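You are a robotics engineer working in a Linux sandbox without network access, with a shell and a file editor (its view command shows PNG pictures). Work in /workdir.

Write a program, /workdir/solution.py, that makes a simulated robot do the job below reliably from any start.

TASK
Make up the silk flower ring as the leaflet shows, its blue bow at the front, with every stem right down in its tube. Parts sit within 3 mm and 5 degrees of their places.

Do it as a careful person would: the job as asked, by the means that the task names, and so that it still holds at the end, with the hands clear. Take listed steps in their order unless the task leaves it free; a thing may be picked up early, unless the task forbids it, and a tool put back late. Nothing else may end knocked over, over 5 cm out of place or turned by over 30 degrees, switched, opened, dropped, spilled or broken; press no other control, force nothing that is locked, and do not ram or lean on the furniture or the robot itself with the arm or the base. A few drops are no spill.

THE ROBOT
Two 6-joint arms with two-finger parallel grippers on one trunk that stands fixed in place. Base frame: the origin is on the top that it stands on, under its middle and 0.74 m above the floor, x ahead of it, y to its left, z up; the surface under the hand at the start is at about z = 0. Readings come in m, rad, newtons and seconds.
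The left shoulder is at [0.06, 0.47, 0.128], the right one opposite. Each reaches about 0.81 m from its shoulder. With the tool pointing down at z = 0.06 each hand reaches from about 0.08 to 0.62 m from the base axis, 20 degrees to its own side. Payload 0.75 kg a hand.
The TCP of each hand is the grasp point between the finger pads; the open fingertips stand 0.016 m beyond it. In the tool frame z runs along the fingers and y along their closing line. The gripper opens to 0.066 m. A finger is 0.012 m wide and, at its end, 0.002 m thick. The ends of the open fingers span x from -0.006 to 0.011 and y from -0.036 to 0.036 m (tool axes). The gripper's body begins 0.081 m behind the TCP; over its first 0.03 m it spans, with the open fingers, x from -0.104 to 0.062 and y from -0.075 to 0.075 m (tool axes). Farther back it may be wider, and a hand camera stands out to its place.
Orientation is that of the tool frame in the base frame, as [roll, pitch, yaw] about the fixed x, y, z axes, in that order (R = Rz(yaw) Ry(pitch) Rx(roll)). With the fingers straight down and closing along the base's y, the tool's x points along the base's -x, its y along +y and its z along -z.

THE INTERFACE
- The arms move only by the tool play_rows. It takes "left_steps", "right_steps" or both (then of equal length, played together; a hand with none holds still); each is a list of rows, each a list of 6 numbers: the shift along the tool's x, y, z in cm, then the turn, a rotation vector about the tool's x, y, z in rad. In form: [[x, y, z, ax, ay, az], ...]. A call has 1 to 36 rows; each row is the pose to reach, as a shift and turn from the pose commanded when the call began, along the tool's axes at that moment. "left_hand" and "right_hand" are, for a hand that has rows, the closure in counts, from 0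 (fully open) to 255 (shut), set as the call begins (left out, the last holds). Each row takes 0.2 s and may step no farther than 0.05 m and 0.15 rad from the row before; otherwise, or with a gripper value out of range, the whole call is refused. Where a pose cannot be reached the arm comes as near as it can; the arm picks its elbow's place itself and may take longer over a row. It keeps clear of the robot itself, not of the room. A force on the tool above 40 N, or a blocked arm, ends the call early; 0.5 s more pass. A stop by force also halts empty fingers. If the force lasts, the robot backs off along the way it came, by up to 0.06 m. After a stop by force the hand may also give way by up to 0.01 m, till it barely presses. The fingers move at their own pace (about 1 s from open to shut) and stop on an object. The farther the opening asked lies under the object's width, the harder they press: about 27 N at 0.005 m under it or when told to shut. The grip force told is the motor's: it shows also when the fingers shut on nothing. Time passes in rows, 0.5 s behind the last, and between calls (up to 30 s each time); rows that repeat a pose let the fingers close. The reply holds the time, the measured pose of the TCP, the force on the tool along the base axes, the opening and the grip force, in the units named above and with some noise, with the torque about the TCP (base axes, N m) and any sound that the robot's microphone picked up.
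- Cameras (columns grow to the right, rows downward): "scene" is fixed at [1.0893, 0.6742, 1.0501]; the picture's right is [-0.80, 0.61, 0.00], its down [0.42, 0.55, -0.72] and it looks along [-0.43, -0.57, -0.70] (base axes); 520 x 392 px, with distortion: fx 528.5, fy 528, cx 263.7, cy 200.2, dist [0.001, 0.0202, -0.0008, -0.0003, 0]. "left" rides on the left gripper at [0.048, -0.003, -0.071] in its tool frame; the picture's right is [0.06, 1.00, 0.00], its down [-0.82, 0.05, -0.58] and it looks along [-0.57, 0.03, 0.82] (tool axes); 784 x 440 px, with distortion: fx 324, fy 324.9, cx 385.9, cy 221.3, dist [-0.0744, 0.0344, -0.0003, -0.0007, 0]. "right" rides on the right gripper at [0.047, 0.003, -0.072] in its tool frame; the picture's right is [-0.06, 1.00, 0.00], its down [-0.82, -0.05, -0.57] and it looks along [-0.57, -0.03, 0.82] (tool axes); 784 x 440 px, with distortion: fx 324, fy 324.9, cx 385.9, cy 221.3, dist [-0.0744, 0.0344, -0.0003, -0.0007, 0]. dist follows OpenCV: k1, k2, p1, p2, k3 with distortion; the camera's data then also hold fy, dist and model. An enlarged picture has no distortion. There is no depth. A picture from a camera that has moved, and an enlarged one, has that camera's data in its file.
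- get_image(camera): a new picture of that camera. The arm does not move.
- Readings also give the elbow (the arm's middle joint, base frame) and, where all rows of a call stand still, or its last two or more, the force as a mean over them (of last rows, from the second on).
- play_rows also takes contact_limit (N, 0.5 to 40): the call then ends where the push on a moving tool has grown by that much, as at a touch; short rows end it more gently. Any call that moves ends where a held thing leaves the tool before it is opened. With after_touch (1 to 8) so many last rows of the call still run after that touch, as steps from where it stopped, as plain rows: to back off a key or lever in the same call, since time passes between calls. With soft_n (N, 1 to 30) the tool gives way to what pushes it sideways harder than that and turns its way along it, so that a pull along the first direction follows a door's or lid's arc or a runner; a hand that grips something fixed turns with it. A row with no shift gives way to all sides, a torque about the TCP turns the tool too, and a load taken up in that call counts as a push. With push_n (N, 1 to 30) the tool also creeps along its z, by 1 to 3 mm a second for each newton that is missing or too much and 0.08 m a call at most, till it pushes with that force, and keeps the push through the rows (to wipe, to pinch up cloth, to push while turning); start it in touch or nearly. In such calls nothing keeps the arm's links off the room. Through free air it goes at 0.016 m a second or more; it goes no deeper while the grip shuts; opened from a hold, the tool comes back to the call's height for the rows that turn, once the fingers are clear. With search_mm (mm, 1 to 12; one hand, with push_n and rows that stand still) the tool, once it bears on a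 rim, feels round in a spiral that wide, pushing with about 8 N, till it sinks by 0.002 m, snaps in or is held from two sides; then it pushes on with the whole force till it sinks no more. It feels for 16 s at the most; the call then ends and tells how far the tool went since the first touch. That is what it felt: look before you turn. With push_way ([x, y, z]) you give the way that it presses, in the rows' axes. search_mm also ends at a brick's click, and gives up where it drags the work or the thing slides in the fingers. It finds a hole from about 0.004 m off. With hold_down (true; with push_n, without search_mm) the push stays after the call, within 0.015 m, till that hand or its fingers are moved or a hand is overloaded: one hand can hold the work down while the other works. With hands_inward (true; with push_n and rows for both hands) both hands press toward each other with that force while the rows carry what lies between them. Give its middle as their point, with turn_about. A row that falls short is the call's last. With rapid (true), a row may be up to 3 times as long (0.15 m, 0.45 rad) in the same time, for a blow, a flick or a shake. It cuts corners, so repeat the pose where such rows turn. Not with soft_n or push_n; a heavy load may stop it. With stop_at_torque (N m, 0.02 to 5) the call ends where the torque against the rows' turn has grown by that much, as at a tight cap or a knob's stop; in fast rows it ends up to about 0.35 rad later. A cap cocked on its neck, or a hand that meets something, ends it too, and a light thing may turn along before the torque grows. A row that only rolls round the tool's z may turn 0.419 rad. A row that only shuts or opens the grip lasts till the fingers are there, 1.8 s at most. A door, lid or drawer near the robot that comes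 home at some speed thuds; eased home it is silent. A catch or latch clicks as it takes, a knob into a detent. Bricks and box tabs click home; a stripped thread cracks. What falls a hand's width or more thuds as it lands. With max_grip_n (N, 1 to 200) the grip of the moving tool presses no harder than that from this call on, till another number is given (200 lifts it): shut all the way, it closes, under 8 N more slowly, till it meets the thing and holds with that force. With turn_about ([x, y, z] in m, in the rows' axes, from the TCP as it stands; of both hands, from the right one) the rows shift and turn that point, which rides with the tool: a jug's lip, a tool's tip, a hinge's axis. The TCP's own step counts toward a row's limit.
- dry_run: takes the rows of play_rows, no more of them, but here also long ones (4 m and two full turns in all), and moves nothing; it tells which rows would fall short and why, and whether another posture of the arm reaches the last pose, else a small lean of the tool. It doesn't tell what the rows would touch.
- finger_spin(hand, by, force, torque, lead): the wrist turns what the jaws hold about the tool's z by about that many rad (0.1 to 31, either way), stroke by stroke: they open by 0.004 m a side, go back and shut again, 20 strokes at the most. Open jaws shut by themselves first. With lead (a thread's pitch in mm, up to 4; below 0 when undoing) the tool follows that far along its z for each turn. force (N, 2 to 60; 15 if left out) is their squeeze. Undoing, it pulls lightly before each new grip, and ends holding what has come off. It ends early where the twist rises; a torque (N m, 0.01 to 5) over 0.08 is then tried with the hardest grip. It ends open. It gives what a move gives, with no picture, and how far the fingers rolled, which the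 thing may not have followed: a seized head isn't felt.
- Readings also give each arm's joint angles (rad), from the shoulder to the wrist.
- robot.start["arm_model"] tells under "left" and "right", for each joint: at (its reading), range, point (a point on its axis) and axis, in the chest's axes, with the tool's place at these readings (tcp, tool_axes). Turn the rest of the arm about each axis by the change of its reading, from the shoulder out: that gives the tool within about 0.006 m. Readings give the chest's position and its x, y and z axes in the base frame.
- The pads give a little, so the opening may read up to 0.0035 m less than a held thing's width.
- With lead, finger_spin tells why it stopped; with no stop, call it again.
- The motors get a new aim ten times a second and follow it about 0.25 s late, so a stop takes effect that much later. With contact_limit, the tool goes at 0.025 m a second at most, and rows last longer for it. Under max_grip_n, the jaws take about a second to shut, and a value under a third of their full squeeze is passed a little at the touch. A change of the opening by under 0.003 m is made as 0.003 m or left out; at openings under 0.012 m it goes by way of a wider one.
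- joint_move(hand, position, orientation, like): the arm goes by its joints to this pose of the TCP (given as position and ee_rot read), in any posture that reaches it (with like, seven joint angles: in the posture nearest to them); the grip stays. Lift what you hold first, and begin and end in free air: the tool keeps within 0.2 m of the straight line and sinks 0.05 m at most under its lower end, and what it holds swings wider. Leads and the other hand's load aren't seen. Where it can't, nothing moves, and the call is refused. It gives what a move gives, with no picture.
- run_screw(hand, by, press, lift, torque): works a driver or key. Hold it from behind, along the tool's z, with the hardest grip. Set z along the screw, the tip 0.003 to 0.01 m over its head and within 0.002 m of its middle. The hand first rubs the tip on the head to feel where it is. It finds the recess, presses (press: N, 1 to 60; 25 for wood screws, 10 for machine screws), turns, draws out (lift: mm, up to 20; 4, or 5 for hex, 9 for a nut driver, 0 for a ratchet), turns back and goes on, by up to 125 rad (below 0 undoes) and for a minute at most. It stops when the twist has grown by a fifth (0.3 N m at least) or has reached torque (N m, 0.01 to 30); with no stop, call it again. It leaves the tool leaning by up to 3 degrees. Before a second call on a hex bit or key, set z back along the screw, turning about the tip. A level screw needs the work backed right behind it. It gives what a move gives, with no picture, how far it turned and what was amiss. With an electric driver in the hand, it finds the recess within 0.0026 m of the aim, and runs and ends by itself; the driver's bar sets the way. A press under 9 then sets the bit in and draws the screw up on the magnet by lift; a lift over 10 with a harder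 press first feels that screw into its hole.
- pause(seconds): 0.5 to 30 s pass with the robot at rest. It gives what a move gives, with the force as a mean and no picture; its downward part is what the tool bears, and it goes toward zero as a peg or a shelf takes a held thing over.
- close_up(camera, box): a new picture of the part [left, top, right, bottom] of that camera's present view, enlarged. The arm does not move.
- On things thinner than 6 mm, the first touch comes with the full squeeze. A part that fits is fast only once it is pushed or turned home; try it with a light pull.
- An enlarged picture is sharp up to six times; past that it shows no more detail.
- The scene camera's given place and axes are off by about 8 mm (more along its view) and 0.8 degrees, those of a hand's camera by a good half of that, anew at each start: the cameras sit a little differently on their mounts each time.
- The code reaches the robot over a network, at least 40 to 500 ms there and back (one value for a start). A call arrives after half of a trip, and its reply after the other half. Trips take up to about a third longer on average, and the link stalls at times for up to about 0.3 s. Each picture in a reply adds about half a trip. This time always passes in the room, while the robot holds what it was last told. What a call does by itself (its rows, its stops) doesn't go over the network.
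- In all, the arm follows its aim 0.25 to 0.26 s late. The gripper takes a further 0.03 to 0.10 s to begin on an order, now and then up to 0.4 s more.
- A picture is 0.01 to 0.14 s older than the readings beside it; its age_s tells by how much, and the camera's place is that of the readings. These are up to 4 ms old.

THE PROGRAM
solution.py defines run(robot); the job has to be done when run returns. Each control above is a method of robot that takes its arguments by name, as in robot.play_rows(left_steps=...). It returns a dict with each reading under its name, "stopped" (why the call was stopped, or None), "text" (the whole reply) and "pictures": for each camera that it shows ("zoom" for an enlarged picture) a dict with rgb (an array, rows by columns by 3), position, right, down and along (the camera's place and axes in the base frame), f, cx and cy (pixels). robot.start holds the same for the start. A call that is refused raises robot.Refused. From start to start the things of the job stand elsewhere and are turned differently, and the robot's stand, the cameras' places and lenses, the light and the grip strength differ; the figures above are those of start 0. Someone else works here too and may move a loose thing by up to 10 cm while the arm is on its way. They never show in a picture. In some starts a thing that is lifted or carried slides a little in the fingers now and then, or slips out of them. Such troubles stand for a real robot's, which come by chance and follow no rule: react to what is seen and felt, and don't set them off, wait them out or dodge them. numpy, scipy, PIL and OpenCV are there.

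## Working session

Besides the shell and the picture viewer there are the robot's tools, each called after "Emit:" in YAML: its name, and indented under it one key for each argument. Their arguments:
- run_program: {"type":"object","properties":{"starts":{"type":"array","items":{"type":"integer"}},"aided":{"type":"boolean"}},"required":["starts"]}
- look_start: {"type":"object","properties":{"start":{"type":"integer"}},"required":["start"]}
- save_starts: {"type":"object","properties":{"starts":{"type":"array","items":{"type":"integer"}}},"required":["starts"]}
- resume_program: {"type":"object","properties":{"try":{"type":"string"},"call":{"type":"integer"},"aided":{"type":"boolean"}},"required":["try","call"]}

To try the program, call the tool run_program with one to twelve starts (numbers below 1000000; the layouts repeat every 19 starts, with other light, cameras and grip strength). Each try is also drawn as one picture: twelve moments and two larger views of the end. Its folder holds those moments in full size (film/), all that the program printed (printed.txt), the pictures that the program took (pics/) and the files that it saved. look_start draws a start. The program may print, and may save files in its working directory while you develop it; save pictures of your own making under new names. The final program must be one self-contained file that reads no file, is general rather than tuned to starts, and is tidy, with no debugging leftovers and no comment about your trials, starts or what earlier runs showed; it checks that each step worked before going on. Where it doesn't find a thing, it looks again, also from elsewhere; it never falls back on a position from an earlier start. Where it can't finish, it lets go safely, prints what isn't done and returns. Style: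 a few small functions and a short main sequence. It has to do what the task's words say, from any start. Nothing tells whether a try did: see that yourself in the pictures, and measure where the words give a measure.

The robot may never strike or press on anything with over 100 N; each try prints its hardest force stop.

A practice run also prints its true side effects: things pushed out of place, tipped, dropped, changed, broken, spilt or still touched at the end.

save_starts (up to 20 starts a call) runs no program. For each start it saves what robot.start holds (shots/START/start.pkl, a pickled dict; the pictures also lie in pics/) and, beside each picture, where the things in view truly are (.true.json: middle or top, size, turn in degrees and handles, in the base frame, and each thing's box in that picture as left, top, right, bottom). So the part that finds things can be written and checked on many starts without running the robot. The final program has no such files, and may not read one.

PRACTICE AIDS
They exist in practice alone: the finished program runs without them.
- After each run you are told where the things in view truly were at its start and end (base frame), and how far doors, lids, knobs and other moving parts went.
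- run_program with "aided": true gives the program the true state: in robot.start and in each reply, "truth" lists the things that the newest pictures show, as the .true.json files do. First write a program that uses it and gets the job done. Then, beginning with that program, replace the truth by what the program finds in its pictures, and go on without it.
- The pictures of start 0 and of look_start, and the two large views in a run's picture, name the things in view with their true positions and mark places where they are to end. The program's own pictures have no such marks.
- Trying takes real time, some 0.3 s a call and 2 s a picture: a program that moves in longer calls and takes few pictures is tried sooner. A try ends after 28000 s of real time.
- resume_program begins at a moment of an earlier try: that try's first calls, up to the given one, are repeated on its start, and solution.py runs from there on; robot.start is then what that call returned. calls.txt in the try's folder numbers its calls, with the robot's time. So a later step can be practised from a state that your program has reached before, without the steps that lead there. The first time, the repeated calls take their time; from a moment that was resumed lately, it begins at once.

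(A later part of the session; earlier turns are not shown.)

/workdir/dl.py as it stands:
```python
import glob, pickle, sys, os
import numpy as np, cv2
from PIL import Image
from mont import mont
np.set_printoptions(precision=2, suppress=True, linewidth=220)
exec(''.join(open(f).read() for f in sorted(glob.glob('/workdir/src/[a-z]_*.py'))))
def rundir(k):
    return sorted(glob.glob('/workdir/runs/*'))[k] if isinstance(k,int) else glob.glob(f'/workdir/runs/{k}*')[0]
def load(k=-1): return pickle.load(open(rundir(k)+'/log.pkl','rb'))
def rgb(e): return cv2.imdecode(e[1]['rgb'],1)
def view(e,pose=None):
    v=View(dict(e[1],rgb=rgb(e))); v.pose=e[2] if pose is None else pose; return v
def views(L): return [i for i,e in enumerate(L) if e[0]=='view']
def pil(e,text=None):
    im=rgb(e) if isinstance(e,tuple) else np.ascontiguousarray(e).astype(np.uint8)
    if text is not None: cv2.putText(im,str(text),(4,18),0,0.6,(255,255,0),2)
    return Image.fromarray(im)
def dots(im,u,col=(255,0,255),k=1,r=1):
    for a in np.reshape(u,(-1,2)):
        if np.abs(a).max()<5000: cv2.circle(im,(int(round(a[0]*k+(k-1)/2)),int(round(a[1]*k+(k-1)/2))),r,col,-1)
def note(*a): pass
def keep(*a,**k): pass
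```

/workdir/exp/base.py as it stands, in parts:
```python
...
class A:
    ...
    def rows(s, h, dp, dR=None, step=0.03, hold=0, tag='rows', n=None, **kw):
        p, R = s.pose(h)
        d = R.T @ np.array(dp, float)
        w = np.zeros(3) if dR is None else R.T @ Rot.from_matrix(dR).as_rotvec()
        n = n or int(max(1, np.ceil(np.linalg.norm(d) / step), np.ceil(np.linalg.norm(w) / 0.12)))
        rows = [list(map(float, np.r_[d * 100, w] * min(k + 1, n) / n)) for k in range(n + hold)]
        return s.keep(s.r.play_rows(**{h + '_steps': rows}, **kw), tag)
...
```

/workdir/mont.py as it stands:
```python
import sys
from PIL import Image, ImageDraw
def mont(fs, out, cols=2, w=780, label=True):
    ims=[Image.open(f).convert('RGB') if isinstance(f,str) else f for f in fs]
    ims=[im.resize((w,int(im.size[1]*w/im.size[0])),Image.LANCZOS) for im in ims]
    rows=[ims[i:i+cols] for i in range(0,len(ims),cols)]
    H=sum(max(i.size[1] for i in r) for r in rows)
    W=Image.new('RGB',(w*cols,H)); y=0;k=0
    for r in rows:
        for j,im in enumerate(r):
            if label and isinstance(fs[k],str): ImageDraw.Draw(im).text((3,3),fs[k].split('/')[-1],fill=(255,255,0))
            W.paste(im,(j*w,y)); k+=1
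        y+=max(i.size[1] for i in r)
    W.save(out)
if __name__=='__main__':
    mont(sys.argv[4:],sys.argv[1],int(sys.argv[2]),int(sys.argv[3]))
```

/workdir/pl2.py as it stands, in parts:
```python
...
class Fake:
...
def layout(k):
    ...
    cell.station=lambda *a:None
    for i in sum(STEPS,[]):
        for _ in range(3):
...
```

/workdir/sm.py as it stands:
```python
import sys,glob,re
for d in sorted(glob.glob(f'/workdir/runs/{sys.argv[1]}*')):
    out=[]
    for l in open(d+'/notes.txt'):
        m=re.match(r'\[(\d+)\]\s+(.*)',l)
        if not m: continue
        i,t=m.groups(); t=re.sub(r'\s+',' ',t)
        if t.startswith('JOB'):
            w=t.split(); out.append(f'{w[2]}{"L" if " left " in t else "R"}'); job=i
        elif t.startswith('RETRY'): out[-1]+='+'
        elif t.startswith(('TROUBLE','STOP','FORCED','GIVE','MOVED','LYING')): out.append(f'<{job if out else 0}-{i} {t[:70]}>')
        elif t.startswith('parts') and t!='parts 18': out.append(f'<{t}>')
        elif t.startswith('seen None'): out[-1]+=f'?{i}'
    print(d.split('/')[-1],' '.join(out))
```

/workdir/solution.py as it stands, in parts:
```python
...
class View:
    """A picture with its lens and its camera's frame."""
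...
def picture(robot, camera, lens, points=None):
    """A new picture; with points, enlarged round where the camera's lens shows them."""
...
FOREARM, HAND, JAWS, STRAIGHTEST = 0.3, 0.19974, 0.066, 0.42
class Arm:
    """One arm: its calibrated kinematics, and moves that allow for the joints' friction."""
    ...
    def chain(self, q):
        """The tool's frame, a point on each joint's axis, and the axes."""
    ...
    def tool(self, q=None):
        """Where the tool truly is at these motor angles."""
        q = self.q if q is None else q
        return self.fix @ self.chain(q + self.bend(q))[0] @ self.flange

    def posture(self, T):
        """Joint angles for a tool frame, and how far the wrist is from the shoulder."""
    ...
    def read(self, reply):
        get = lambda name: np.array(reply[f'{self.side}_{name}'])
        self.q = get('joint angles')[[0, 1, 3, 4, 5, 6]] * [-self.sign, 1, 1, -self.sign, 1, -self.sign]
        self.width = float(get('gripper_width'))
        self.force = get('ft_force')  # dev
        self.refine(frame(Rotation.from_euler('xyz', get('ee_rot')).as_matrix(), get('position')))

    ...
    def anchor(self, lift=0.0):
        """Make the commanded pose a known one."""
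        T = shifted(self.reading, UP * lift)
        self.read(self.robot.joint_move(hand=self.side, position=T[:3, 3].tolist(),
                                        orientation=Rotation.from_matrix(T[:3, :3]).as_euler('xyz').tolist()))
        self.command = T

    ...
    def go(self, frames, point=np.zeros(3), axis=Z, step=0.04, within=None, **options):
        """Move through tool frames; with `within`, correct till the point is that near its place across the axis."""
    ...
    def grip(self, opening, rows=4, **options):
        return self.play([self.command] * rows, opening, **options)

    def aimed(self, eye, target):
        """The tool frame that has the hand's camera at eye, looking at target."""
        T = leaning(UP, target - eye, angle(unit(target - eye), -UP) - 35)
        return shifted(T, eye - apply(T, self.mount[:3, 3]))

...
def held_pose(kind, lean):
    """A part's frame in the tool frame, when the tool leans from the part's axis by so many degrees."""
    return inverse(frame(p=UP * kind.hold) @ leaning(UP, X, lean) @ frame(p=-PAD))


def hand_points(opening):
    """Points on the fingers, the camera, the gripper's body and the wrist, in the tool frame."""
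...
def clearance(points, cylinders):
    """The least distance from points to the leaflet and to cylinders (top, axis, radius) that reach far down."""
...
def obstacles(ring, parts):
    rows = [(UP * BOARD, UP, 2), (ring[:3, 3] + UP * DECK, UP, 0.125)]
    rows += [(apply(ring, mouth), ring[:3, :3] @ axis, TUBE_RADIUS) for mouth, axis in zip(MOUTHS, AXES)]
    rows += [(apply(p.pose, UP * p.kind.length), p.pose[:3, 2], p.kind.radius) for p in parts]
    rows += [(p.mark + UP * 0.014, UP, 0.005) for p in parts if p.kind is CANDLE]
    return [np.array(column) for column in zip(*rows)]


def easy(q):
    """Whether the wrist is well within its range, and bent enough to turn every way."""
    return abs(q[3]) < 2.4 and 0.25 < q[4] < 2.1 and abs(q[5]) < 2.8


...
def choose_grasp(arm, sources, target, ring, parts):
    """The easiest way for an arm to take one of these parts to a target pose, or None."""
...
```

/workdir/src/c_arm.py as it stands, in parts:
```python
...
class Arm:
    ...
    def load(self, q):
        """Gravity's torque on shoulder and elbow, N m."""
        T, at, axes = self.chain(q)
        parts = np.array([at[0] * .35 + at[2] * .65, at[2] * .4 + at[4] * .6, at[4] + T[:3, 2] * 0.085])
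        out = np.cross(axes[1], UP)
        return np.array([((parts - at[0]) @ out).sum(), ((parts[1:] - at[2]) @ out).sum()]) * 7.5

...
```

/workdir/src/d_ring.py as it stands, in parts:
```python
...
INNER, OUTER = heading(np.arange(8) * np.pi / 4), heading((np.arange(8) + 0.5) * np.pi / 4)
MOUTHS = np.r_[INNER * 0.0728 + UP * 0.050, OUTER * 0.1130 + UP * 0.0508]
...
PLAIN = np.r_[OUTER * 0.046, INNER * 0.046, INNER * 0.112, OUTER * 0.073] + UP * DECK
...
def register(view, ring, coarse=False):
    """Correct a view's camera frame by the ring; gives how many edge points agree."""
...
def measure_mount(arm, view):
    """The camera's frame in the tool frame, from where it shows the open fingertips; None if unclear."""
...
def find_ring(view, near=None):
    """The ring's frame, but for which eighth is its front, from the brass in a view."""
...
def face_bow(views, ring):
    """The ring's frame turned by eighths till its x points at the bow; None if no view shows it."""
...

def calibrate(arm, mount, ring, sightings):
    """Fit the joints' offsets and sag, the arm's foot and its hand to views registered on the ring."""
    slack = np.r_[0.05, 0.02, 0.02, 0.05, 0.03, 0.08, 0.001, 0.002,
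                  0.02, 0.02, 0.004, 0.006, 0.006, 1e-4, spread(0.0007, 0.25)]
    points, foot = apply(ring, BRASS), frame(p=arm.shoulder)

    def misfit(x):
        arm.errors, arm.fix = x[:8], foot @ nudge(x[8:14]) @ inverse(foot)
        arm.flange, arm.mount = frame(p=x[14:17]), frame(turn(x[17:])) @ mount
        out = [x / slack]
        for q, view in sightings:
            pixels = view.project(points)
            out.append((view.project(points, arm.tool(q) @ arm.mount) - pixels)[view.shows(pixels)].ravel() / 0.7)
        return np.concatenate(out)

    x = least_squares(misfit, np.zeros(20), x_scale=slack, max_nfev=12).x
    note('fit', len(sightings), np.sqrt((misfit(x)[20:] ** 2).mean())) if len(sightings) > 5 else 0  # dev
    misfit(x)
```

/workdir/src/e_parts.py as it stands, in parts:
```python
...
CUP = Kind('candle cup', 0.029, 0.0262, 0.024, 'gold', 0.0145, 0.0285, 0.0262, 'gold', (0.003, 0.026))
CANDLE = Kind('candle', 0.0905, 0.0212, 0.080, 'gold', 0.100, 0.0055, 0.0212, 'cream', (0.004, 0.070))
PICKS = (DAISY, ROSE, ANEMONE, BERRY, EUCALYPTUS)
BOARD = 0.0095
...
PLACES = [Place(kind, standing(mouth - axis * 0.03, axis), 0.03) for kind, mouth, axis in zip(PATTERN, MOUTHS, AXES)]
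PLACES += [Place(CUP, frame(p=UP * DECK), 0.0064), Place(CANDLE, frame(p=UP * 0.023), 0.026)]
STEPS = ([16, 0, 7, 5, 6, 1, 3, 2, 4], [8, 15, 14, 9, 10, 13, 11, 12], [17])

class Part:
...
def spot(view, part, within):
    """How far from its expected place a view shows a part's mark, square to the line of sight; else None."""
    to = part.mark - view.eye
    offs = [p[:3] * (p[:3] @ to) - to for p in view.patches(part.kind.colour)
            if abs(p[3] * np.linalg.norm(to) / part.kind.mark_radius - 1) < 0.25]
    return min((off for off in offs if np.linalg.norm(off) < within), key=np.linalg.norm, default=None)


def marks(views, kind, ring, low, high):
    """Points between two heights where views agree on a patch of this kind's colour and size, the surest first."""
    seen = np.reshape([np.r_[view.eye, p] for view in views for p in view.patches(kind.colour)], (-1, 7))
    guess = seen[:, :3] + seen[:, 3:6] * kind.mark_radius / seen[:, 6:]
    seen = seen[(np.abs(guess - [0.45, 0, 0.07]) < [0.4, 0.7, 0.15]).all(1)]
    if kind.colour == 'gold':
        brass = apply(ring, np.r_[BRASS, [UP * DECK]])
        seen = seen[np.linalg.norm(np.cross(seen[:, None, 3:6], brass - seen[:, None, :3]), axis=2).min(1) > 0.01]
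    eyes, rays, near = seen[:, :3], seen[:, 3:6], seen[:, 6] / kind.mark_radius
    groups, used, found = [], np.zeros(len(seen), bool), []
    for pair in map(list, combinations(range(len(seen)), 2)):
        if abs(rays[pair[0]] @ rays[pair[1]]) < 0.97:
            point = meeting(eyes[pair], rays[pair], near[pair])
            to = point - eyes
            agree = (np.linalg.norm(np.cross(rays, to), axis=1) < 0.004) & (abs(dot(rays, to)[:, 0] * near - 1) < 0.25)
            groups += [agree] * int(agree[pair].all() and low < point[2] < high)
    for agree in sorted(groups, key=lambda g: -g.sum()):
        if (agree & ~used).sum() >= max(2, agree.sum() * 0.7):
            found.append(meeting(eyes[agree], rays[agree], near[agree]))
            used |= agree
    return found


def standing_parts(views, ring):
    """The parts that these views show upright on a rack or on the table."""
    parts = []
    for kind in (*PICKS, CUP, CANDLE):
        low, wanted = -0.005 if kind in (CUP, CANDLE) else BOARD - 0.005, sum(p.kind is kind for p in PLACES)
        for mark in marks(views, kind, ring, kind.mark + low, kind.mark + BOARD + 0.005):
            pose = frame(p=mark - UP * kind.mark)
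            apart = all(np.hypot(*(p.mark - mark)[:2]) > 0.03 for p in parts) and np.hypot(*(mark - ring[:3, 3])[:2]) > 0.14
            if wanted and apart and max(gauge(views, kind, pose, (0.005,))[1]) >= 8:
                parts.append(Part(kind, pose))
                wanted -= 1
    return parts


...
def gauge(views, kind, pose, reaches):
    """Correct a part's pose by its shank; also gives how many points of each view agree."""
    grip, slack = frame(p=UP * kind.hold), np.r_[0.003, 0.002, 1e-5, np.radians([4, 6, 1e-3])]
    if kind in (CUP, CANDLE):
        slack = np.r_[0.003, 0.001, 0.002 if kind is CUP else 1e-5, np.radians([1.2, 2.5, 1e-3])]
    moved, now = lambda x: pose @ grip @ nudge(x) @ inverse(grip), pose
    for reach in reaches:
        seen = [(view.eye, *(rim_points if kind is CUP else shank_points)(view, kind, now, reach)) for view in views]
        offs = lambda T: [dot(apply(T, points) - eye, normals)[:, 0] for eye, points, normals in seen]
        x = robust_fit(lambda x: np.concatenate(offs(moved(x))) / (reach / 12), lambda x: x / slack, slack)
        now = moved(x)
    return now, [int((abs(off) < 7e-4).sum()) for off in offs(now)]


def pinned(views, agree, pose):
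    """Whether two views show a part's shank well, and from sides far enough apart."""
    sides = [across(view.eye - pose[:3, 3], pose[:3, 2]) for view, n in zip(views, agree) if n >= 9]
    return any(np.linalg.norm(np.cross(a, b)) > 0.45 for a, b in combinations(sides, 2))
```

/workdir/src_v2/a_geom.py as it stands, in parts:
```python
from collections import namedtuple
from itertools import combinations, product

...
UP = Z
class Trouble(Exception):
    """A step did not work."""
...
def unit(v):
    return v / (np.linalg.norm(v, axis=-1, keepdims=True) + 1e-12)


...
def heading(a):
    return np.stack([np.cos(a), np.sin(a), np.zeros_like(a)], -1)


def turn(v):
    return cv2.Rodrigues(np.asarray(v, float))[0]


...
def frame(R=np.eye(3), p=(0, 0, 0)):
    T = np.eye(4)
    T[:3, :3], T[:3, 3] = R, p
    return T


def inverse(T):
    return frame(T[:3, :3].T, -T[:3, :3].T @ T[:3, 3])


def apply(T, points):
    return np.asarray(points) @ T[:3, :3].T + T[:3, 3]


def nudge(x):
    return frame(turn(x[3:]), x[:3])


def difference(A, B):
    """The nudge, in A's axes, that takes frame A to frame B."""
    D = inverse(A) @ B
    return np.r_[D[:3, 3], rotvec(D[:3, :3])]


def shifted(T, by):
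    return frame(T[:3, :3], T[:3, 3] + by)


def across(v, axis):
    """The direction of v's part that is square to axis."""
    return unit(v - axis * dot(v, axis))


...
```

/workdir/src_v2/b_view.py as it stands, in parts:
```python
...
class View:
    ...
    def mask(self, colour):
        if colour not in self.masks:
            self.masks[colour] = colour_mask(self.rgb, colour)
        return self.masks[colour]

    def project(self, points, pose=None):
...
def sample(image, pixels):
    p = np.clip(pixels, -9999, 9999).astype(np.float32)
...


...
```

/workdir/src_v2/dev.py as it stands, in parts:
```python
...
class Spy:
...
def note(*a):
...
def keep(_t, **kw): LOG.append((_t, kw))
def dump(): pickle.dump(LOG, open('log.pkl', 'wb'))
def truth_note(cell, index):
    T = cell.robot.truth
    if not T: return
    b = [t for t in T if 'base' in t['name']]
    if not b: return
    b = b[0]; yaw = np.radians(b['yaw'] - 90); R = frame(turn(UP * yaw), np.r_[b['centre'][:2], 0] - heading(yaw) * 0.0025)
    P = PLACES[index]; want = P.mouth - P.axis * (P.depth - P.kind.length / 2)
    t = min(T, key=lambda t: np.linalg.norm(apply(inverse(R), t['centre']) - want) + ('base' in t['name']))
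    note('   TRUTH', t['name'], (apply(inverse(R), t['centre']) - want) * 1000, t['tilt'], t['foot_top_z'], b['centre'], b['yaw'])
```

```bash
cd /workdir; python3 - <<'E'
def sub(f,a,b,n=1):
    s=open(f).read(); assert s.count(a)>=1,(f,a); open(f,'w').write(s.replace(a,b,n))
f='src/e_parts.py'
sub(f,'''def standing_parts(views, ring):
    """The parts that these views show upright on a rack or on the table."""
    parts = []
    for kind in (*PICKS, CUP, CANDLE):
        low, wanted = -0.005 if kind in (CUP, CANDLE) else BOARD - 0.005, sum(p.kind is kind for p in PLACES)
''','''def standing_parts(views, ring, known):
    """The known parts, and the others that these views show upright on a rack or on the table."""
    parts = list(known)
    for kind in (*PICKS, CUP, CANDLE):
        low = BOARD - 0.005 if kind in PICKS else -0.005
        wanted = sum(p.kind is kind for p in PLACES) - sum(p.kind is kind for p in known)
''')
sub(f,'''def marks(views''','''def shown(views, part):
    """How many views show a part where it is thought to be."""
    if part.kind is CUP:
        return sum(gauge([view], CUP, part.pose, (0.006, 0.004))[1][0] >= 15 for view in views)
    return sum(spot(view, part, 0.006) is not None for view in views)


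def marks(views''')
sub(f,"    if kind in (CUP, CANDLE):\n        slack","    if kind not in PICKS:\n        slack")
E
cat > src/g_cell.py <<'E'


# ---------------------------------------------------------------- the work place

# Eyes and targets from the ring's middle, for the left hand; the right hand's are mirrored.
RING_VIEWS = np.array([((-0.13, 0.17, 0.28), (0, 0, 0)), ((-0.02, 0.19, 0.22), (0, 0, 0.03)),
                       ((-0.15, 0.11, 0.22), (0, 0, 0.03)), ((-0.14, 0.19, 0.2), (0, 0, 0.11)),
                       ((-0.14, 0.27, 0.28), (0, 0, 0.07))])
RACK_VIEWS = np.array([((0, 0.44, 0.33), (0, 0.16, 0)), ((-0.13, 0.42, 0.33), (0.03, 0.16, 0)),
                       ((-0.17, 0.29, 0.35), (0.08, 0.29, 0))])
SURVEY_VIEWS = np.r_[[((-0.1, 0.19, 0.32), (0.03, 0, 0))], RACK_VIEWS]
ELSEWHERE = np.array([((0, 0, 0), (0, 0, 0)), ((0.05, 0.05, -0.01), (0.06, 0.1, 0)), ((0, -0.04, 0), (-0.04, -0.06, 0))])
ROUND_RING = np.r_[INNER * 0.15, MOUTHS * 1.1]


def raised(T, height):
    return shifted(T, UP * max(height - T[2, 3], 0))


class Cell:
    """What is known of the ring and the parts, and the looking that keeps it up to date."""

    def __init__(self, robot):
        self.robot, self.arms = robot, [Arm(robot, 'left'), Arm(robot, 'right')]
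        self.scene = View(robot.start['pictures']['scene'])
        self.ring, self.parts, self.done = frame(p=X * 0.47), [], set()

    def other(self, arm):
        return self.arms[arm is self.arms[0]]

    def missing(self):
        return [i for i in ORDER if not any(p.place == i and p.kind is PLACES[i].kind for p in self.parts)]

    def station(self, arm, eye, target):
        arm.go([raised(arm.tool(), 0.19), arm.aimed(np.array(eye), np.array(target))], opening=JAWS)

    def park(self):
        for arm in self.arms:
            self.station(arm, (0.27, arm.sign * 0.40, 0.33), (0.47, arm.sign * 0.33, 0.05))

    def tour(self, arm, stations):
        for eye, target in self.ring[:3, 3] + stations * [1, arm.sign, 1]:
            self.station(arm, eye, target)
            yield arm.look()

    def overlook(self, points=None):
        """A picture from the scene camera, enlarged round these points if any are given."""
        view = picture(self.robot, 'scene', self.scene, points)
        view.pose = self.scene.pose
        keep('look', id=view.id, pose=view.pose, side='scene')  # dev
        return view

    def rack_pictures(self):
        return [self.overlook(self.ring[:3, 3] + list(product((-0.14, 0.14), (0.16 * s, 0.42 * s), (0, 0.1))))
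                for s in (1, -1)]

    def sight_ring(self, view):
        """Seek the ring in a view; gives its frame and a close scene picture registered on it, or no frame."""
        ring = find_ring(view)
        if ring is not None:
            view = self.overlook(apply(ring, ROUND_RING))
            ring = find_ring(view, ring)
        return ring if ring is not None and register(view, ring, True) > 100 else None, view

    def locate_ring(self):
        """Find the ring and its bow. From here on the scene camera, as registered on it, defines all places."""
        for view in chain([self.overlook()], *(self.tour(arm, SURVEY_VIEWS) for arm in self.arms)):
            ring, close = self.sight_ring(view)
            if ring is not None:
                register(view, ring, True)
                ring = face_bow([close, view], ring)
            if ring is not None:
                self.ring, self.scene.pose = ring, close.pose
                return
        raise Trouble('the ring base with its bow is not to be seen')

    def track_ring(self):
        """Follow the ring, and what is in it, if it has been shifted; gives a close picture of it."""
        view, ring, middle = self.overlook(apply(self.ring, ROUND_RING)), self.ring, UP * 0.035
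        if register(view, ring) < 100:
            ring, view = self.sight_ring(self.overlook())
        if ring is not None:
            seen = inverse(self.ring) @ self.scene.pose @ inverse(view.pose) @ ring
            eye, at = apply(inverse(self.ring), self.scene.eye), apply(seen, middle)
            shift = at - middle + (at - eye) * (at - middle)[2] / (eye - at)[2]
            yaw = (np.arctan2(seen[1, 0], seen[0, 0]) + np.pi / 8) % (np.pi / 4) - np.pi / 8
            note('   track', shift * 1000, yaw * 1000)  # dev
            if np.linalg.norm(shift) + abs(yaw) * 0.1 > 0.003:
                note('MOVED', shift * 1000, yaw * 1000)  # dev
                moved = self.ring @ frame(turn(UP * yaw), shift) @ inverse(self.ring)
                self.ring = moved @ self.ring
                for part in self.parts:
                    part.pose = part.pose if part.place is None else moved @ part.pose
        view.pose = self.scene.pose
        return view

    def set_up(self):
        for arm in self.arms:
            arm.anchor()
        self.park()
        self.locate_ring()
        views = self.rack_pictures() + self.calibrate(self.arms[0]) + self.calibrate(self.arms[1])
        self.parts = standing_parts(views, self.ring, [])
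        note('parts', len(self.parts))  # dev
        if len(self.parts) < len(PLACES):
            self.survey()

    def calibrate(self, arm):
        given, mounts, sightings, views = arm.mount, [], [], []
        for view in self.tour(arm, np.r_[RING_VIEWS, RACK_VIEWS]):
            mount = measure_mount(arm, view) if len(mounts) < 4 else None
            if mount is not None:
                mounts.append(difference(given, frame(given[:3, :3], mount[:3, 3])))
            mount = given @ nudge(np.median(mounts or [np.zeros(6)], 0))
            view.pose = arm.tool() @ (arm.mount if sightings else mount)
            if len(views) < 7 and register(view, self.ring, True) > 120:
                sightings.append((arm.q, view))
                fit_arm(arm, mount, self.ring, sightings)
            views.append(view)
        note('calibrated', arm.side, len(mounts), len(sightings))  # dev
        if len(sightings) < 3:
            raise Trouble(f'the {arm.side} hand cannot be calibrated on the ring')
        return views

    def survey(self):
        """Check the placed parts and find the others anew; while any is missing, look from elsewhere too."""
        self.park()
        views, placed = [self.track_ring(), *self.rack_pictures()], [p for p in self.parts if p.place is not None]
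        for shift in ELSEWHERE:
            views += chain(*(self.tour(arm, SURVEY_VIEWS + shift) for arm in self.arms))
            note('   shown', {p.place: shown(views, p) for p in placed})  # dev
            self.parts = standing_parts(views, self.ring, [p for p in placed if shown(views, p) >= 2])
            note('parts', len(self.parts))  # dev
            if len(self.parts) == len(PLACES):
                break

    def sightings(self, arm, part):
        """Views of the ring and a part: the working hand's and the idle hand's, then also the scene camera's."""
        ends = apply(part.pose, np.array(list(product((-0.03, 0.03), (-0.03, 0.03), (-0.01, part.kind.length)))))
        points, views = np.r_[apply(self.ring, np.r_[MOUTHS * [1.1, 1.1, 1], PLAIN]), ends], []
        for look in (lambda _: arm.look(), self.other(arm).look, self.overlook):
            view = look(points)
            before, agree = view.pose, register(view, self.ring)
            note('      reg', agree, (apply(before @ inverse(view.pose), part.pose[:3, 3]) - part.pose[:3, 3]) * 1000, difference(before, view.pose)[3:] * 1000)  # dev
            if agree < 60:
                view.pose = before
            views.append(view)
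            if len(views) > 1:
                yield views


def watch_stations(cell, grasp):
    """Where the idle hand sees a place past the other parts and square to the working hand, the best first."""
    arm, put, others = cell.other(grasp.arm), cell.ring @ grasp.put, [p for p in cell.parts if p is not grasp.part]
    foot, axis, cylinders = put[:3, 3], put[:3, 2], obstacles(cell.ring, others)
    shank = foot + np.linspace(0.03, 0.07, 9)[:, None] * axis
    blocks = np.reshape([np.r_[apply(p.pose, UP * s), r] for p in others for s, r in
                         ((p.kind.hold, p.kind.radius + 0.003), (0.055, 0.01), (0.04, 0.01))], (-1, 4))
    nearest = max(foot, grasp.take[:3, 3], key=lambda p: p[1] * arm.sign) * [1, 1, 0]
    target, stations = (foot + cell.ring[:3, 3]) / 2 + UP * 0.08, []
    for a, far, z in product(np.radians(np.arange(60, 146, 8.5)), (0.32, 0.39), (0.21, 0.29, 0.37)):
        eye = nearest + heading(a * arm.sign) * far + UP * z
        T = arm.aimed(eye, target)
        q, reach = arm.posture(T)
        if 0.22 < reach < 0.57 and easy(q) and clearance(apply(T, hand_points(JAWS)), cylinders) > 0.025:
            rays, to = unit(shank - eye)[:, None], blocks[:, :3] - eye
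            hidden = (np.linalg.norm(np.cross(rays, to), axis=2) < blocks[:, 3]) & ((shank[4] - eye - to) @ rays[4, 0] > 0)
            square = min(abs(across(eye - foot, axis) @ put[:3, 1]), 0.85)
            worth = square * (1 - hidden.any(1).mean()) * np.linalg.norm(np.cross(rays[4, 0], axis))
            stations.append((worth - 0.3 * np.linalg.norm(eye - foot), eye, target))
    return sorted(stations, key=lambda s: -s[0])
E
cat > src/h_job.py <<'E'


# ---------------------------------------------------------------- the job

CLEAR = 0.14


class Carry:
    """One part's way from where it stands into a place. `held` is its frame in the tool frame."""

    def __init__(self, cell, grasp):
        self.cell, self.grasp, self.arm, self.part = cell, grasp, grasp.arm, grasp.part
        self.kind, self.depth = grasp.part.kind, PLACES[grasp.index].depth
        self.held, self.stations = held_pose(self.kind, grasp.lean), watch_stations(cell, grasp)[::3]

    @property
    def pose(self):
        return self.arm.tool() @ self.held

    def goal(self, height=0.0):
        return self.cell.ring @ self.grasp.put @ frame(p=Z * height)

    def holds(self):
        return abs(self.arm.width - 2 * self.kind.radius + 0.003) < 0.008

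    def watch(self):
        """Send the idle hand to the best viewpoint not yet tried."""
        if self.stations:
            note('   watch', len(self.stations), *self.stations[0][:2])  # dev
            self.cell.station(self.cell.other(self.arm), *self.stations.pop(0)[1:])

    def bring(self, poses, step=0.04, **options):
        if self.holds():
            self.arm.go([T @ inverse(self.held) for T in poses], self.held[:3, 3], self.held[:3, 2], step, **options)
        if not self.holds():
            raise Trouble(f'the {self.kind.name} is not between the fingers')

    def approach(self):
        """Open the hand over the part and look at it; gives the tool frame that grips it."""
        arm, kind, take = self.arm, self.kind, self.grasp.take
        T = take @ inverse(self.held)
        before = T @ frame(p=-Z * 0.06)
        arm.go([raised(arm.tool(), 0.18), raised(before, 0.18), before], opening=min(2 * kind.radius + 0.02, JAWS))
        view = arm.look()
        keep('approach', id=view.id, kind=kind.name, pose=self.part.pose, vpose=view.pose)  # dev
        off = spot(view, self.part, 0.016)
        pose, agree = gauge([view], kind, take, (0.012, 0.005))
        note('   shank', agree, (apply(pose, Z * kind.hold) - apply(take, Z * kind.hold)) * 1000, None if off is None else off * 1000)  # dev
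        if agree[0] >= 8 and (off is None or kind not in PICKS):
            off = apply(pose, Z * kind.hold) - apply(take, Z * kind.hold)
        if off is None:
            raise Trouble(f'the {kind.name} is not where it was seen')
        ray = unit(self.part.mark - view.eye)
        return shifted(T, (off - ray * (off @ (ray * [1, 1, 3])) / (ray @ (ray * [1, 1, 3]))) * 0.9)

    def take(self, T):
        self.arm.go([T], step=0.015, within=0.0015)
        self.arm.grip(0.0, 7, max_grip_n=10)
        note('   width', self.arm.width * 1000, difference(self.arm.tool(), T) * 1000)  # dev
        self.held = shifted(self.held, difference(self.arm.tool(), T)[:3] * [1, 0, 1])
        self.bring([self.pose @ frame(p=Z * 0.035)], 0.012)
        self.part.place = None

    def measure(self, reaches, limit):
        """Correct the held part's pose by at most `limit`; tells whether the cameras pin it down."""
        self.part.pose = self.pose
        for views in self.cell.sightings(self.arm, self.part):
            keep('gauge', ids=[v.id for v in views], poses=[v.pose for v in views], kind=self.kind.name, pose=self.pose, tag=limit, tool=self.arm.tool())  # dev
            pose, agree = gauge(views, self.kind, self.pose, reaches)
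            note('   gauge', limit, agree, difference(self.pose, pose) * 1000, self.arm.width * 1000, self.arm.force)  # dev
            if pinned(views, agree, pose) and np.linalg.norm(difference(self.pose, pose)[:3]) < limit:
                self.held = inverse(self.arm.tool()) @ pose
                return True
        return False

    def enter(self, lenient):
        """One try at setting the part's foot into its place, measuring it high above, just over it and inside."""
        self.cell.track_ring()
        self.bring([raised(self.pose, CLEAR), raised(self.goal(self.depth + 0.014), CLEAR)])
        if not self.measure((0.03, 0.006), 0.06):
            return False
        self.bring([self.goal(self.depth + 0.04), self.goal(self.depth + 0.014)], 0.02)
        if not (self.measure((0.006, 0.004), 0.005) or lenient):
            return False
        self.bring([self.goal(self.depth + 0.005)], 0.005, within=0.0008)
        note('   near', difference(self.goal(self.depth), self.pose) * 1000)  # dev
        self.bring([self.goal(max(self.depth - 0.012, 0))], 0.005, learn=False)
        held, seen = self.held, self.measure((0.006, 0.004), 0.005)
        off, self.held = difference(self.goal(), self.pose), held
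        note('   in', off * 1000, seen)  # dev
        if (seen or lenient) and np.hypot(*off[:2]) < 0.003 and off[2] < self.depth - 0.003:
            return True
        self.bring([self.goal(self.depth + 0.02)], 0.01)
        return False

    def put(self):
        for attempt in range(5):
            if self.enter(lenient=attempt >= 3):
                self.bring([self.goal(-0.003)], 0.005, learn=False)
                note('   full', difference(self.goal(), self.pose) * 1000, self.arm.force)  # dev
                self.part.pose, self.part.place = self.goal(), self.grasp.index
                return
            note('RETRY')  # dev
            self.watch()
        raise Trouble(f'the {self.kind.name} does not go in')

    def put_back(self):
        take = self.grasp.take
        self.bring([self.pose @ frame(p=Z * 0.03), raised(self.pose, CLEAR), raised(take, CLEAR)])
        self.bring([take @ frame(p=Z * 0.04)], within=0.001)
        self.bring([take], 0.005, learn=False)

    def run(self):
        self.watch()
        T = self.approach()
        try:
            self.take(T)
            self.put()
        except Trouble:
            if self.holds():
                self.put_back()
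            raise
        finally:
            self.arm.grip(max(self.arm.width, 2 * self.kind.radius - 0.002) + 0.012)
            self.arm.go([self.arm.tool() @ frame(p=-Z * 0.055)], step=0.015)
        if not any(shown(views, self.part) for views in self.cell.sightings(self.arm, self.part)):
            raise Trouble(f'the {self.kind.name} is not seen in its place')


def plan(cell, index):
    """The next carry toward filling a place: straight there, or first to a free tube for an easier grasp."""
    kind, taken = PLACES[index].kind, {p.place for p in cell.parts}
    sources = [p for p in cell.parts if p.kind is kind and p.place not in cell.done]
    best = choose_grasp(cell.arms, sources * (index not in taken), index, cell.ring, cell.parts)
    cost = best.cost
    for via in sorted(set(range(16)) - taken - {index}) if cost > 15 and kind in PICKS and index not in taken else []:
        second = choose_grasp(cell.arms, [Part(kind, cell.ring @ PLACES[via].seat)], index, cell.ring, cell.parts)
        detour = second.cost + (12 if PLACES[via].kind is kind else 16)
        if detour < cost:
            first = choose_grasp(cell.arms, sources, via, cell.ring, cell.parts)
            if first.cost + detour < cost:
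                best, cost = first, first.cost + detour
    if cost == np.inf:
        raise Trouble(f'no {kind.name} can be taken to its place')
    return best


def fill(cell, index):
    """Get the right part into a place, looking everything over after each failure."""
    for _ in range(6):
        try:
            if index in cell.missing():
                grasp = plan(cell, index)
                note('JOB', index, grasp.index, grasp.part.kind.name, grasp.arm.side, grasp.lean, grasp.cost, grasp.part.pose[:3, 3] * 1000)  # dev
                Carry(cell, grasp).run()
                truth_note(cell, grasp.index)  # dev
        except Trouble as trouble:
            note('TROUBLE', trouble)  # dev
            print('Looking again:', trouble)
            cell.survey()
        if index not in cell.missing():
            return cell.done.add(index)
    raise Trouble(f'the {PLACES[index].kind.name} cannot be got into its place')


def run(robot):
    cell = Cell(robot)
    try:
        cell.set_up()
        for index in ORDER:
            fill(cell, index)
        cell.survey()
        for index in cell.missing():
            fill(cell, index)
    except (Trouble, robot.Refused) as trouble:
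        note('GIVE UP', trouble)  # dev
        print('Giving up:', trouble)
    with suppress(Trouble, robot.Refused):
        cell.park()
    cell.overlook(apply(cell.ring, np.r_[INNER * 0.15, MOUTHS * [1.3, 1.3, 2.4]]))  # dev
    left = [f'{PLACES[i].kind.name} (place {i})' for i in cell.missing()]
    print('Not in place: ' + ', '.join(left) if left else 'The flower ring is made up.')
E
python3 - <<'E'
def sub(f,a,b,n=1):
    s=open(f).read(); assert s.count(a)>=1,(f,a); open(f,'w').write(s.replace(a,b,n))
sub('src/a_geom.py','from itertools import combinations, product','from contextlib import suppress\nfrom itertools import chain, combinations, product')
sub('src/d_ring.py','def calibrate(arm','def fit_arm(arm')
sub('src/e_parts.py',"STEPS = ([16, 0, 7, 5, 6, 1, 3, 2, 4], [8, 15, 14, 9, 10, 13, 11, 12], [17])","ORDER = [16] + [0, 7, 5, 6, 1, 3, 2, 4] + [8, 15, 14, 9, 10, 13, 11, 12] + [17]")
sub('src/dev.py',"want = P.mouth - P.axis * (P.depth - P.kind.length / 2)","want = apply(P.seat, UP * P.kind.length / 2)")
sub('pl2.py',"sum(STEPS,[])","ORDER")
open('src/dev.py','a').write('''_run = run
def run(robot):
    try:
        _run(Spy(robot))
    finally:
        dump()
''')
E
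cat > mk.sh <<'E'
cat src/[a-z]_*.py src/dev.py $1 > solution.py
E
(python3 pl2.py 0 1 2 3 4 5 6 7 8 9 > o1.txt 2>&1 &) ; python3 pl2.py 10 11 12 13 14 15 16 17 18 > o2.txt 2>&1; sleep 15; cat o1.txt o2.txt
```

```text
0 [ 0.48 -0.07] 16R10(9) 0R25 7R20 5R15 6R15 1L35 3L20 2L30 4R20 8L60(13) 15R45 14R20 9L20 10L15 11L20 13R15 11L20 12R15 17L35 t 5
1 [ 0.46 -0.05] 16R10(9) 0R25 7R20 5R20 6R20 1L25 3L15 2L25 4R15 8L45 15R45(7) 14R20 9L20 10L15 11L20 13R15 11L20 12R15[w0.19] 17L30 t 5
2 [ 0.44 -0.06] 16R10(9) 0R20 7R20 5R15 6R20 1L25 3L20 2L15 4R15 8L50(7) 15R30 14R20 9L20 10L15 11L20 13R15 11L20 12R15 17L30 t 5
3 [ 0.45 -0.05] 16R10(9) 0R20 7R20 5R20 6R20 1L30 3L15 2L20 4R15 8L55(9) 15R35 14R20 9L20 10L15 11L20[w0.16] 13R15 11L20[w0.16] 12R20 17L30 t 5
4 [ 0.49 -0.04] 16R10(11) 0R30 7R20 5R20 6R20 1L35 3L20 2L25 4R15 8L60(12) 15R45 14R20 9L20 10L15 11L15 13R15 11L15 12R15 17L35 t 5
5 [ 0.5  -0.02] 16R20(12) 0R35 7R25 5R15 6R20 1L30 3L20 2L25 4R20 8L60(11) 15R50(8) 14R20 9L20 10L20 11L15 13R15 11L15 12R15 17L30 t 5
6 [ 0.45 -0.07] 16R10(9) 0R20 7R20 5R20 6R15 1L30 3L15 2L30 4R20 8L50(7) 15R35 14R20 9L20 10L15 11L15 13R15 11L15 12R15 17L30 t 5
7 [ 0.49 -0.04] 16R40(10) 0R30 7R20 5R20 6R15 1L30 3L15 2L20 4R20 8L55(9) 15R50(7) 14R20 9L20 10L15 11L20 13R15 11L20 12R15 17L30 t 5
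8 [ 0.45 -0.03] 16R10(9) 0R25 7R20 5R20 6R20 1L25 3L20 2L20 4R20 8L55(8) 15R35 14R20 9L20 10L15 13L55(13) 11L20[w0.10] 12R20 17L25 t 5
9 [ 0.5  -0.05] 16R10(8) 0R30 7R20 5R20 6R20 1L40 3L20 2L30 4R20 8L65(29) 15R40 14R20 9L25 10L20 11L15 13R15 11L15 12R15 17L35 t 5
10 [ 0.45 -0.05] 16R10(9) 0R25 7R20 5R20 6R20 1L25 3L15 2L20 4R15 8L40 15R45 14R20 9L20 10R30 11L20 13R15 11L20 12L35 17L30 t 5
11 [ 0.44 -0.06] 16R10(9) 0R20 7R20 5R20 6R20 1L30 3L15 2L20 4R15 8L55(9) 15R30 14R20 9L20 10L15 11L15[w0.17] 13R15 11L15[w0.17] 12R15 17L30 t 5
12 [ 0.48 -0.04] 16R10(11) 0R30 7R20 5R20 6R20 1L30 3L20 2L25 4R20 8L60(14) 15R40 14R20 9L20 10L15 13L60(13) 11L15 12R15[w0.17] 17L30 t 4
13 [ 0.45 -0.06] 16R10(8) 0R20 7R20 5R20 6R20 1L30 3L15 2L20 4R15 8L55(9) 15R35 14R20 9L20 10L15 11L20[w0.19] 13R15 11L20[w0.19] 12R15 17L30 t 5
14 [ 0.48 -0.06] 16R10(9) 0R25 7R20 5R20 6R20 1L35 3L20 2L30 4R15 8L60(16) 15R40 14R20 9L20 10L15 11L15 13R15 11L15 12R15 17L35 t 5
15 [ 0.47 -0.04] 16R10(9) 0R25 7R20 5R20 6R20 1L30 3L20 2L20 4R15 8L55(9) 15R40 14R20 9L20 10L15 11L20[w0.16] 13R15 11L20[w0.16] 12R15[w0.13] 17L30 t 5
16 [ 0.45 -0.06] 16R10(9) 0R20 7R20 5R20 6R15 1L25 3L20 2L25 4R20 8L45 15R40 14R20 9L20 10L15 11L20 13R15 11L20 12R15 17L30 t 5
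17 [ 0.48 -0.05] 16R10(9) 0R30 7R20 5R15 6R20 1L30 3L20 2L30 4R15 8L50(8) 15R50(7) 14R20 9L20 10L15 11L20 13R15 11L20 12R15 17L35 t 5
18 [ 0.46 -0.04] 16R10(9) 0R30 7R20 5R20 6R15 1L25 3L20 2L15 4R20 8L45 15R45 14R20 9L20 10L15 11L20 13R15 11L20 12R15[w0.16] 17L30 t 5
```

```bash
cd /workdir; python3 - <<'E'
def sub(f,a,b,n=1):
    s=open(f).read(); assert s.count(a)>=1,(f,a); open(f,'w').write(s.replace(a,b,n))
f='src/h_job.py'
sub(f,"        self.part.place = None\n","")
sub(f,"""        self.part.pose = self.pose
        for views in self.cell.sightings(self.arm, self.part):""","""        for views in self.cell.sightings(self.arm, Part(self.kind, self.pose)):""")
E
cat > t13.py <<'E'
from pl2 import *
cell=Cell(Fake(0)); rows={}
for k in range(19):
    ring,parts=layout(k)
    parts+= [Part(p.kind,ring@p.seat) for p in PLACES]
    for arm in cell.arms:
        for s,shift in enumerate(ELSEWHERE):
            for j,(eye,target) in enumerate(ring[:3,3]+(SURVEY_VIEWS+shift)*[1,arm.sign,1]):
                T=arm.aimed(eye,target); q,far=arm.posture(T)
                rows.setdefault((arm.side,s,j),[]).append([far,*q[3:],clearance(apply(T,hand_points(JAWS)),obstacles(ring,parts))])
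for k,r in rows.items(): print(k,np.min(r,0),np.max(r,0))
# the cup check on views with and without the cup
for r in ('013_start1','013_start7','013_start4'):
    L=load(r); G=[e[1] for e in L if e[0]=='gauge' and e[1]['kind']=='candle cup']; D=[e[1] for e in L if e[0]=='done']
    cup=D[0]['part']
    f=lambda e:[gauge([view(L[i],T)],CUP,cup,(0.006,0.004))[1][0] for i,T in zip(e['ids'],e['poses'])]
    looks=[e[1] for e in L[:100] if e[0]=='look' and e[1]['side']!='scene']
    print(r,'without',f(G[0]),f(dict(ids=[l['id'] for l in looks],poses=[l['pose'] for l in looks])),'with',[f(d) for d in D[::3]],f(D[-1]))
E
python3 t13.py
```

```text
('left', 0, 0) [ 0.57 -0.    1.82  0.09  0.11] [ 0.61 -0.    2.01  0.22  0.13]
('left', 0, 1) [ 0.52 -0.09  1.7   1.23  0.14] [ 0.56 -0.09  1.8   1.35  0.15]
('left', 0, 2) [ 0.45 -0.09  1.55  0.54  0.13] [ 0.48 -0.07  1.57  0.72  0.15]
('left', 0, 3) [ 0.49  0.01  1.72 -0.75  0.14] [ 0.52  0.01  1.76 -0.57  0.15]
('left', 1, 0) [0.57 0.   1.85 0.06 0.1 ] [0.61 0.01 2.05 0.19 0.12]
('left', 1, 1) [ 0.54 -0.01  1.74  1.32  0.13] [ 0.59 -0.01  1.92  1.42  0.15]
('left', 1, 2) [ 0.46 -0.06  1.56  0.61  0.14] [ 0.51 -0.05  1.61  0.76  0.15]
('left', 1, 3) [ 0.49  0.03  1.67 -0.74  0.15] [ 0.52  0.03  1.71 -0.57  0.16]
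('left', 2, 0) [ 0.6  -0.    1.96  0.21  0.12] [ 0.64 -0.    2.02  0.34  0.12]
('left', 2, 1) [ 0.53 -0.13  1.7   1.27  0.15] [ 0.57 -0.13  1.82  1.39  0.15]
('left', 2, 2) [ 0.46 -0.09  1.56  0.56  0.13] [ 0.49 -0.07  1.59  0.75  0.15]
('left', 2, 3) [ 0.51 -0.05  1.8  -0.73  0.14] [ 0.55 -0.04  1.86 -0.57  0.15]
('right', 0, 0) [ 0.51  0.    1.67 -0.35  0.13] [ 0.57  0.    1.8  -0.25  0.13]
('right', 0, 1) [ 0.51  0.09  1.7  -1.56  0.15] [ 0.55  0.1   1.79 -1.45  0.15]
('right', 0, 2) [ 0.43  0.1   1.58 -0.99  0.13] [ 0.47  0.11  1.6  -0.86  0.15]
('right', 0, 3) [ 0.45 -0.    1.71  0.35  0.15] [ 0.49 -0.    1.73  0.49  0.17]
('right', 1, 0) [ 0.52 -0.01  1.71 -0.34  0.12] [ 0.58 -0.01  1.87 -0.24  0.12]
('right', 1, 1) [ 0.54  0.01  1.73 -1.62  0.13] [ 0.59  0.01  1.91 -1.52  0.15]
('right', 1, 2) [ 0.46  0.07  1.59 -1.01  0.14] [ 0.5   0.08  1.62 -0.88  0.15]
('right', 1, 3) [ 0.46 -0.02  1.65  0.34  0.16] [ 0.5  -0.02  1.68  0.46  0.16]
('right', 2, 0) [ 0.53  0.    1.71 -0.46  0.12] [ 0.59  0.    1.89 -0.36  0.12]
('right', 2, 1) [ 0.51  0.13  1.71 -1.6   0.15] [ 0.56  0.13  1.8  -1.5   0.15]
('right', 2, 2) [ 0.43  0.1   1.58 -1.    0.13] [ 0.47  0.11  1.6  -0.87  0.15]
('right', 2, 3) [0.47 0.03 1.77 0.38 0.14] [0.51 0.03 1.81 0.5  0.16]
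013_start1 without [5, 11] [2, 9, 10, 1, 11, 11, 10, 12, 3, 8, 11, 7, 12, 10, 11, 10] with [[14, 19], [12, 22], [18, 16], [12, 3], [13, 21], [10, 10], [15, 15], [5, 3]] [5, 3]
013_start7 without [5, 7] [5, 6, 14, 10, 5, 10, 9, 9, 5, 2, 10, 3, 10, 10, 12, 12] with [[13, 21], [8, 17], [15, 12], [0, 6], [7, 14], [5, 16]] [2, 4]
013_start4 without [1, 11] [3, 1, 13, 11, 11, 6, 10, 9, 1, 7, 6, 10, 12, 8, 12, 5] with [[20, 19], [14, 22], [15, 12], [9, 8], [10, 19], [8, 12], [9, 12], [3, 5]] [3, 5]
```

```bash
cd /workdir; cat > t13.py <<'E'
from dl import *
P=np.r_[INNER*0.022+UP*0.029,OUTER*0.022+UP*0.015,INNER*0.008+UP*0.022]
for r in ('013_start1','013_start7','013_start4','013_start11','013_start5'):
    L=load(r); G=[e[1] for e in L if e[0]=='gauge' and e[1]['kind']=='candle cup']; D=[e[1] for e in L if e[0]=='done']
    cup=D[0]['part']
    def g(v): return int(100*sample(v.mask('gold'),v.project(apply(cup,P[None]))).mean())
    f=lambda e:[g(view(L[i],T)) for i,T in zip(e['ids'],e['poses'])]
    looks=[e[1] for e in L[:100] if e[0]=='look' and e[1]['side']!='scene']
    print(r,'without',f(G[0]),f(dict(ids=[l['id'] for l in looks],poses=[l['pose'] for l in looks])),'with',[f(d) for d in D[::3]],f(D[-1]))
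E
python3 t13.py
```

```text
013_start1 without [24, 33] [22, 25, 30, 41, 35, 36, 35, 31, 17, 22, 27, 38, 36, 35, 36, 24] with [[100, 90], [80, 100], [84, 94], [73, 48], [12, 87], [38, 79], [82, 70], [22, 17]] [22, 17]
013_start7 without [21, 33] [13, 29, 30, 36, 37, 34, 27, 27, 8, 25, 20, 32, 37, 26, 26, 33] with [[100, 88], [60, 98], [57, 83], [0, 42], [70, 37], [26, 87]] [4, 12]
013_start4 without [27, 28] [12, 22, 26, 29, 28, 25, 28, 28, 11, 21, 25, 38, 38, 35, 29, 0] with [[100, 83], [70, 99], [80, 87], [55, 48], [0, 73], [53, 24], [62, 51], [3, 20]] [3, 20]
013_start11 without [39, 33] [9, 29, 27, 39, 35, 36, 33, 29, 24, 32, 26, 38, 34, 30, 31, 35] with [[97, 98], [50, 94], [81, 92], [0, 39], [0, 70], [44, 79], [19, 23]] [19, 23]
013_start5 without [0, 30] [12, 29, 32, 37, 37, 39, 36, 23, 27, 25, 26, 44, 39, 37, 31, 37] with [[99, 90], [63, 99], [70, 82], [56, 66], [0, 83], [74, 76], [56, 63], [5, 21]] [5, 21]
```

```bash
cd /workdir; python3 - <<'E'
def sub(f,a,b,n=1):
    s=open(f).read(); assert s.count(a)>=1,(f,a); open(f,'w').write(s.replace(a,b,n))
sub('src/e_parts.py',"""        return sum(gauge([view], CUP, part.pose, (0.006, 0.004))[1][0] >= 15 for view in views)
""","""        inside = apply(part.pose, [np.r_[INNER * 0.022 + UP * 0.029, OUTER * 0.022 + UP * 0.015]])
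        return sum(sample(view.mask('gold'), view.project(inside)).mean() > 0.65 for view in views)
""")
f='src/g_cell.py'
sub(f,"((-0.1, 0.19, 0.32), (0.03, 0, 0))","((-0.14, 0.22, 0.3), (0, 0, 0))")
sub(f,"((0, -0.04, 0), (-0.04, -0.06, 0))","((-0.03, -0.03, -0.02), (-0.05, -0.06, 0))")
sub(f,"""            self.parts = standing_parts(views, self.ring, [p for p in placed if shown(views, p) >= 2])
""","""            sure = [p for p in placed if shown(views, p) >= 2 or p.kind is CUP and p.place in self.done]
            self.parts = standing_parts(views, self.ring, sure)
""")
sub('sm.py',"        elif t.startswith('seen None'): out[-1]+=f'?{i}'\n","")
E
sh mk.sh; python3 -c "import solution"; wc -l solution.py
```

```text
1170 solution.py
```

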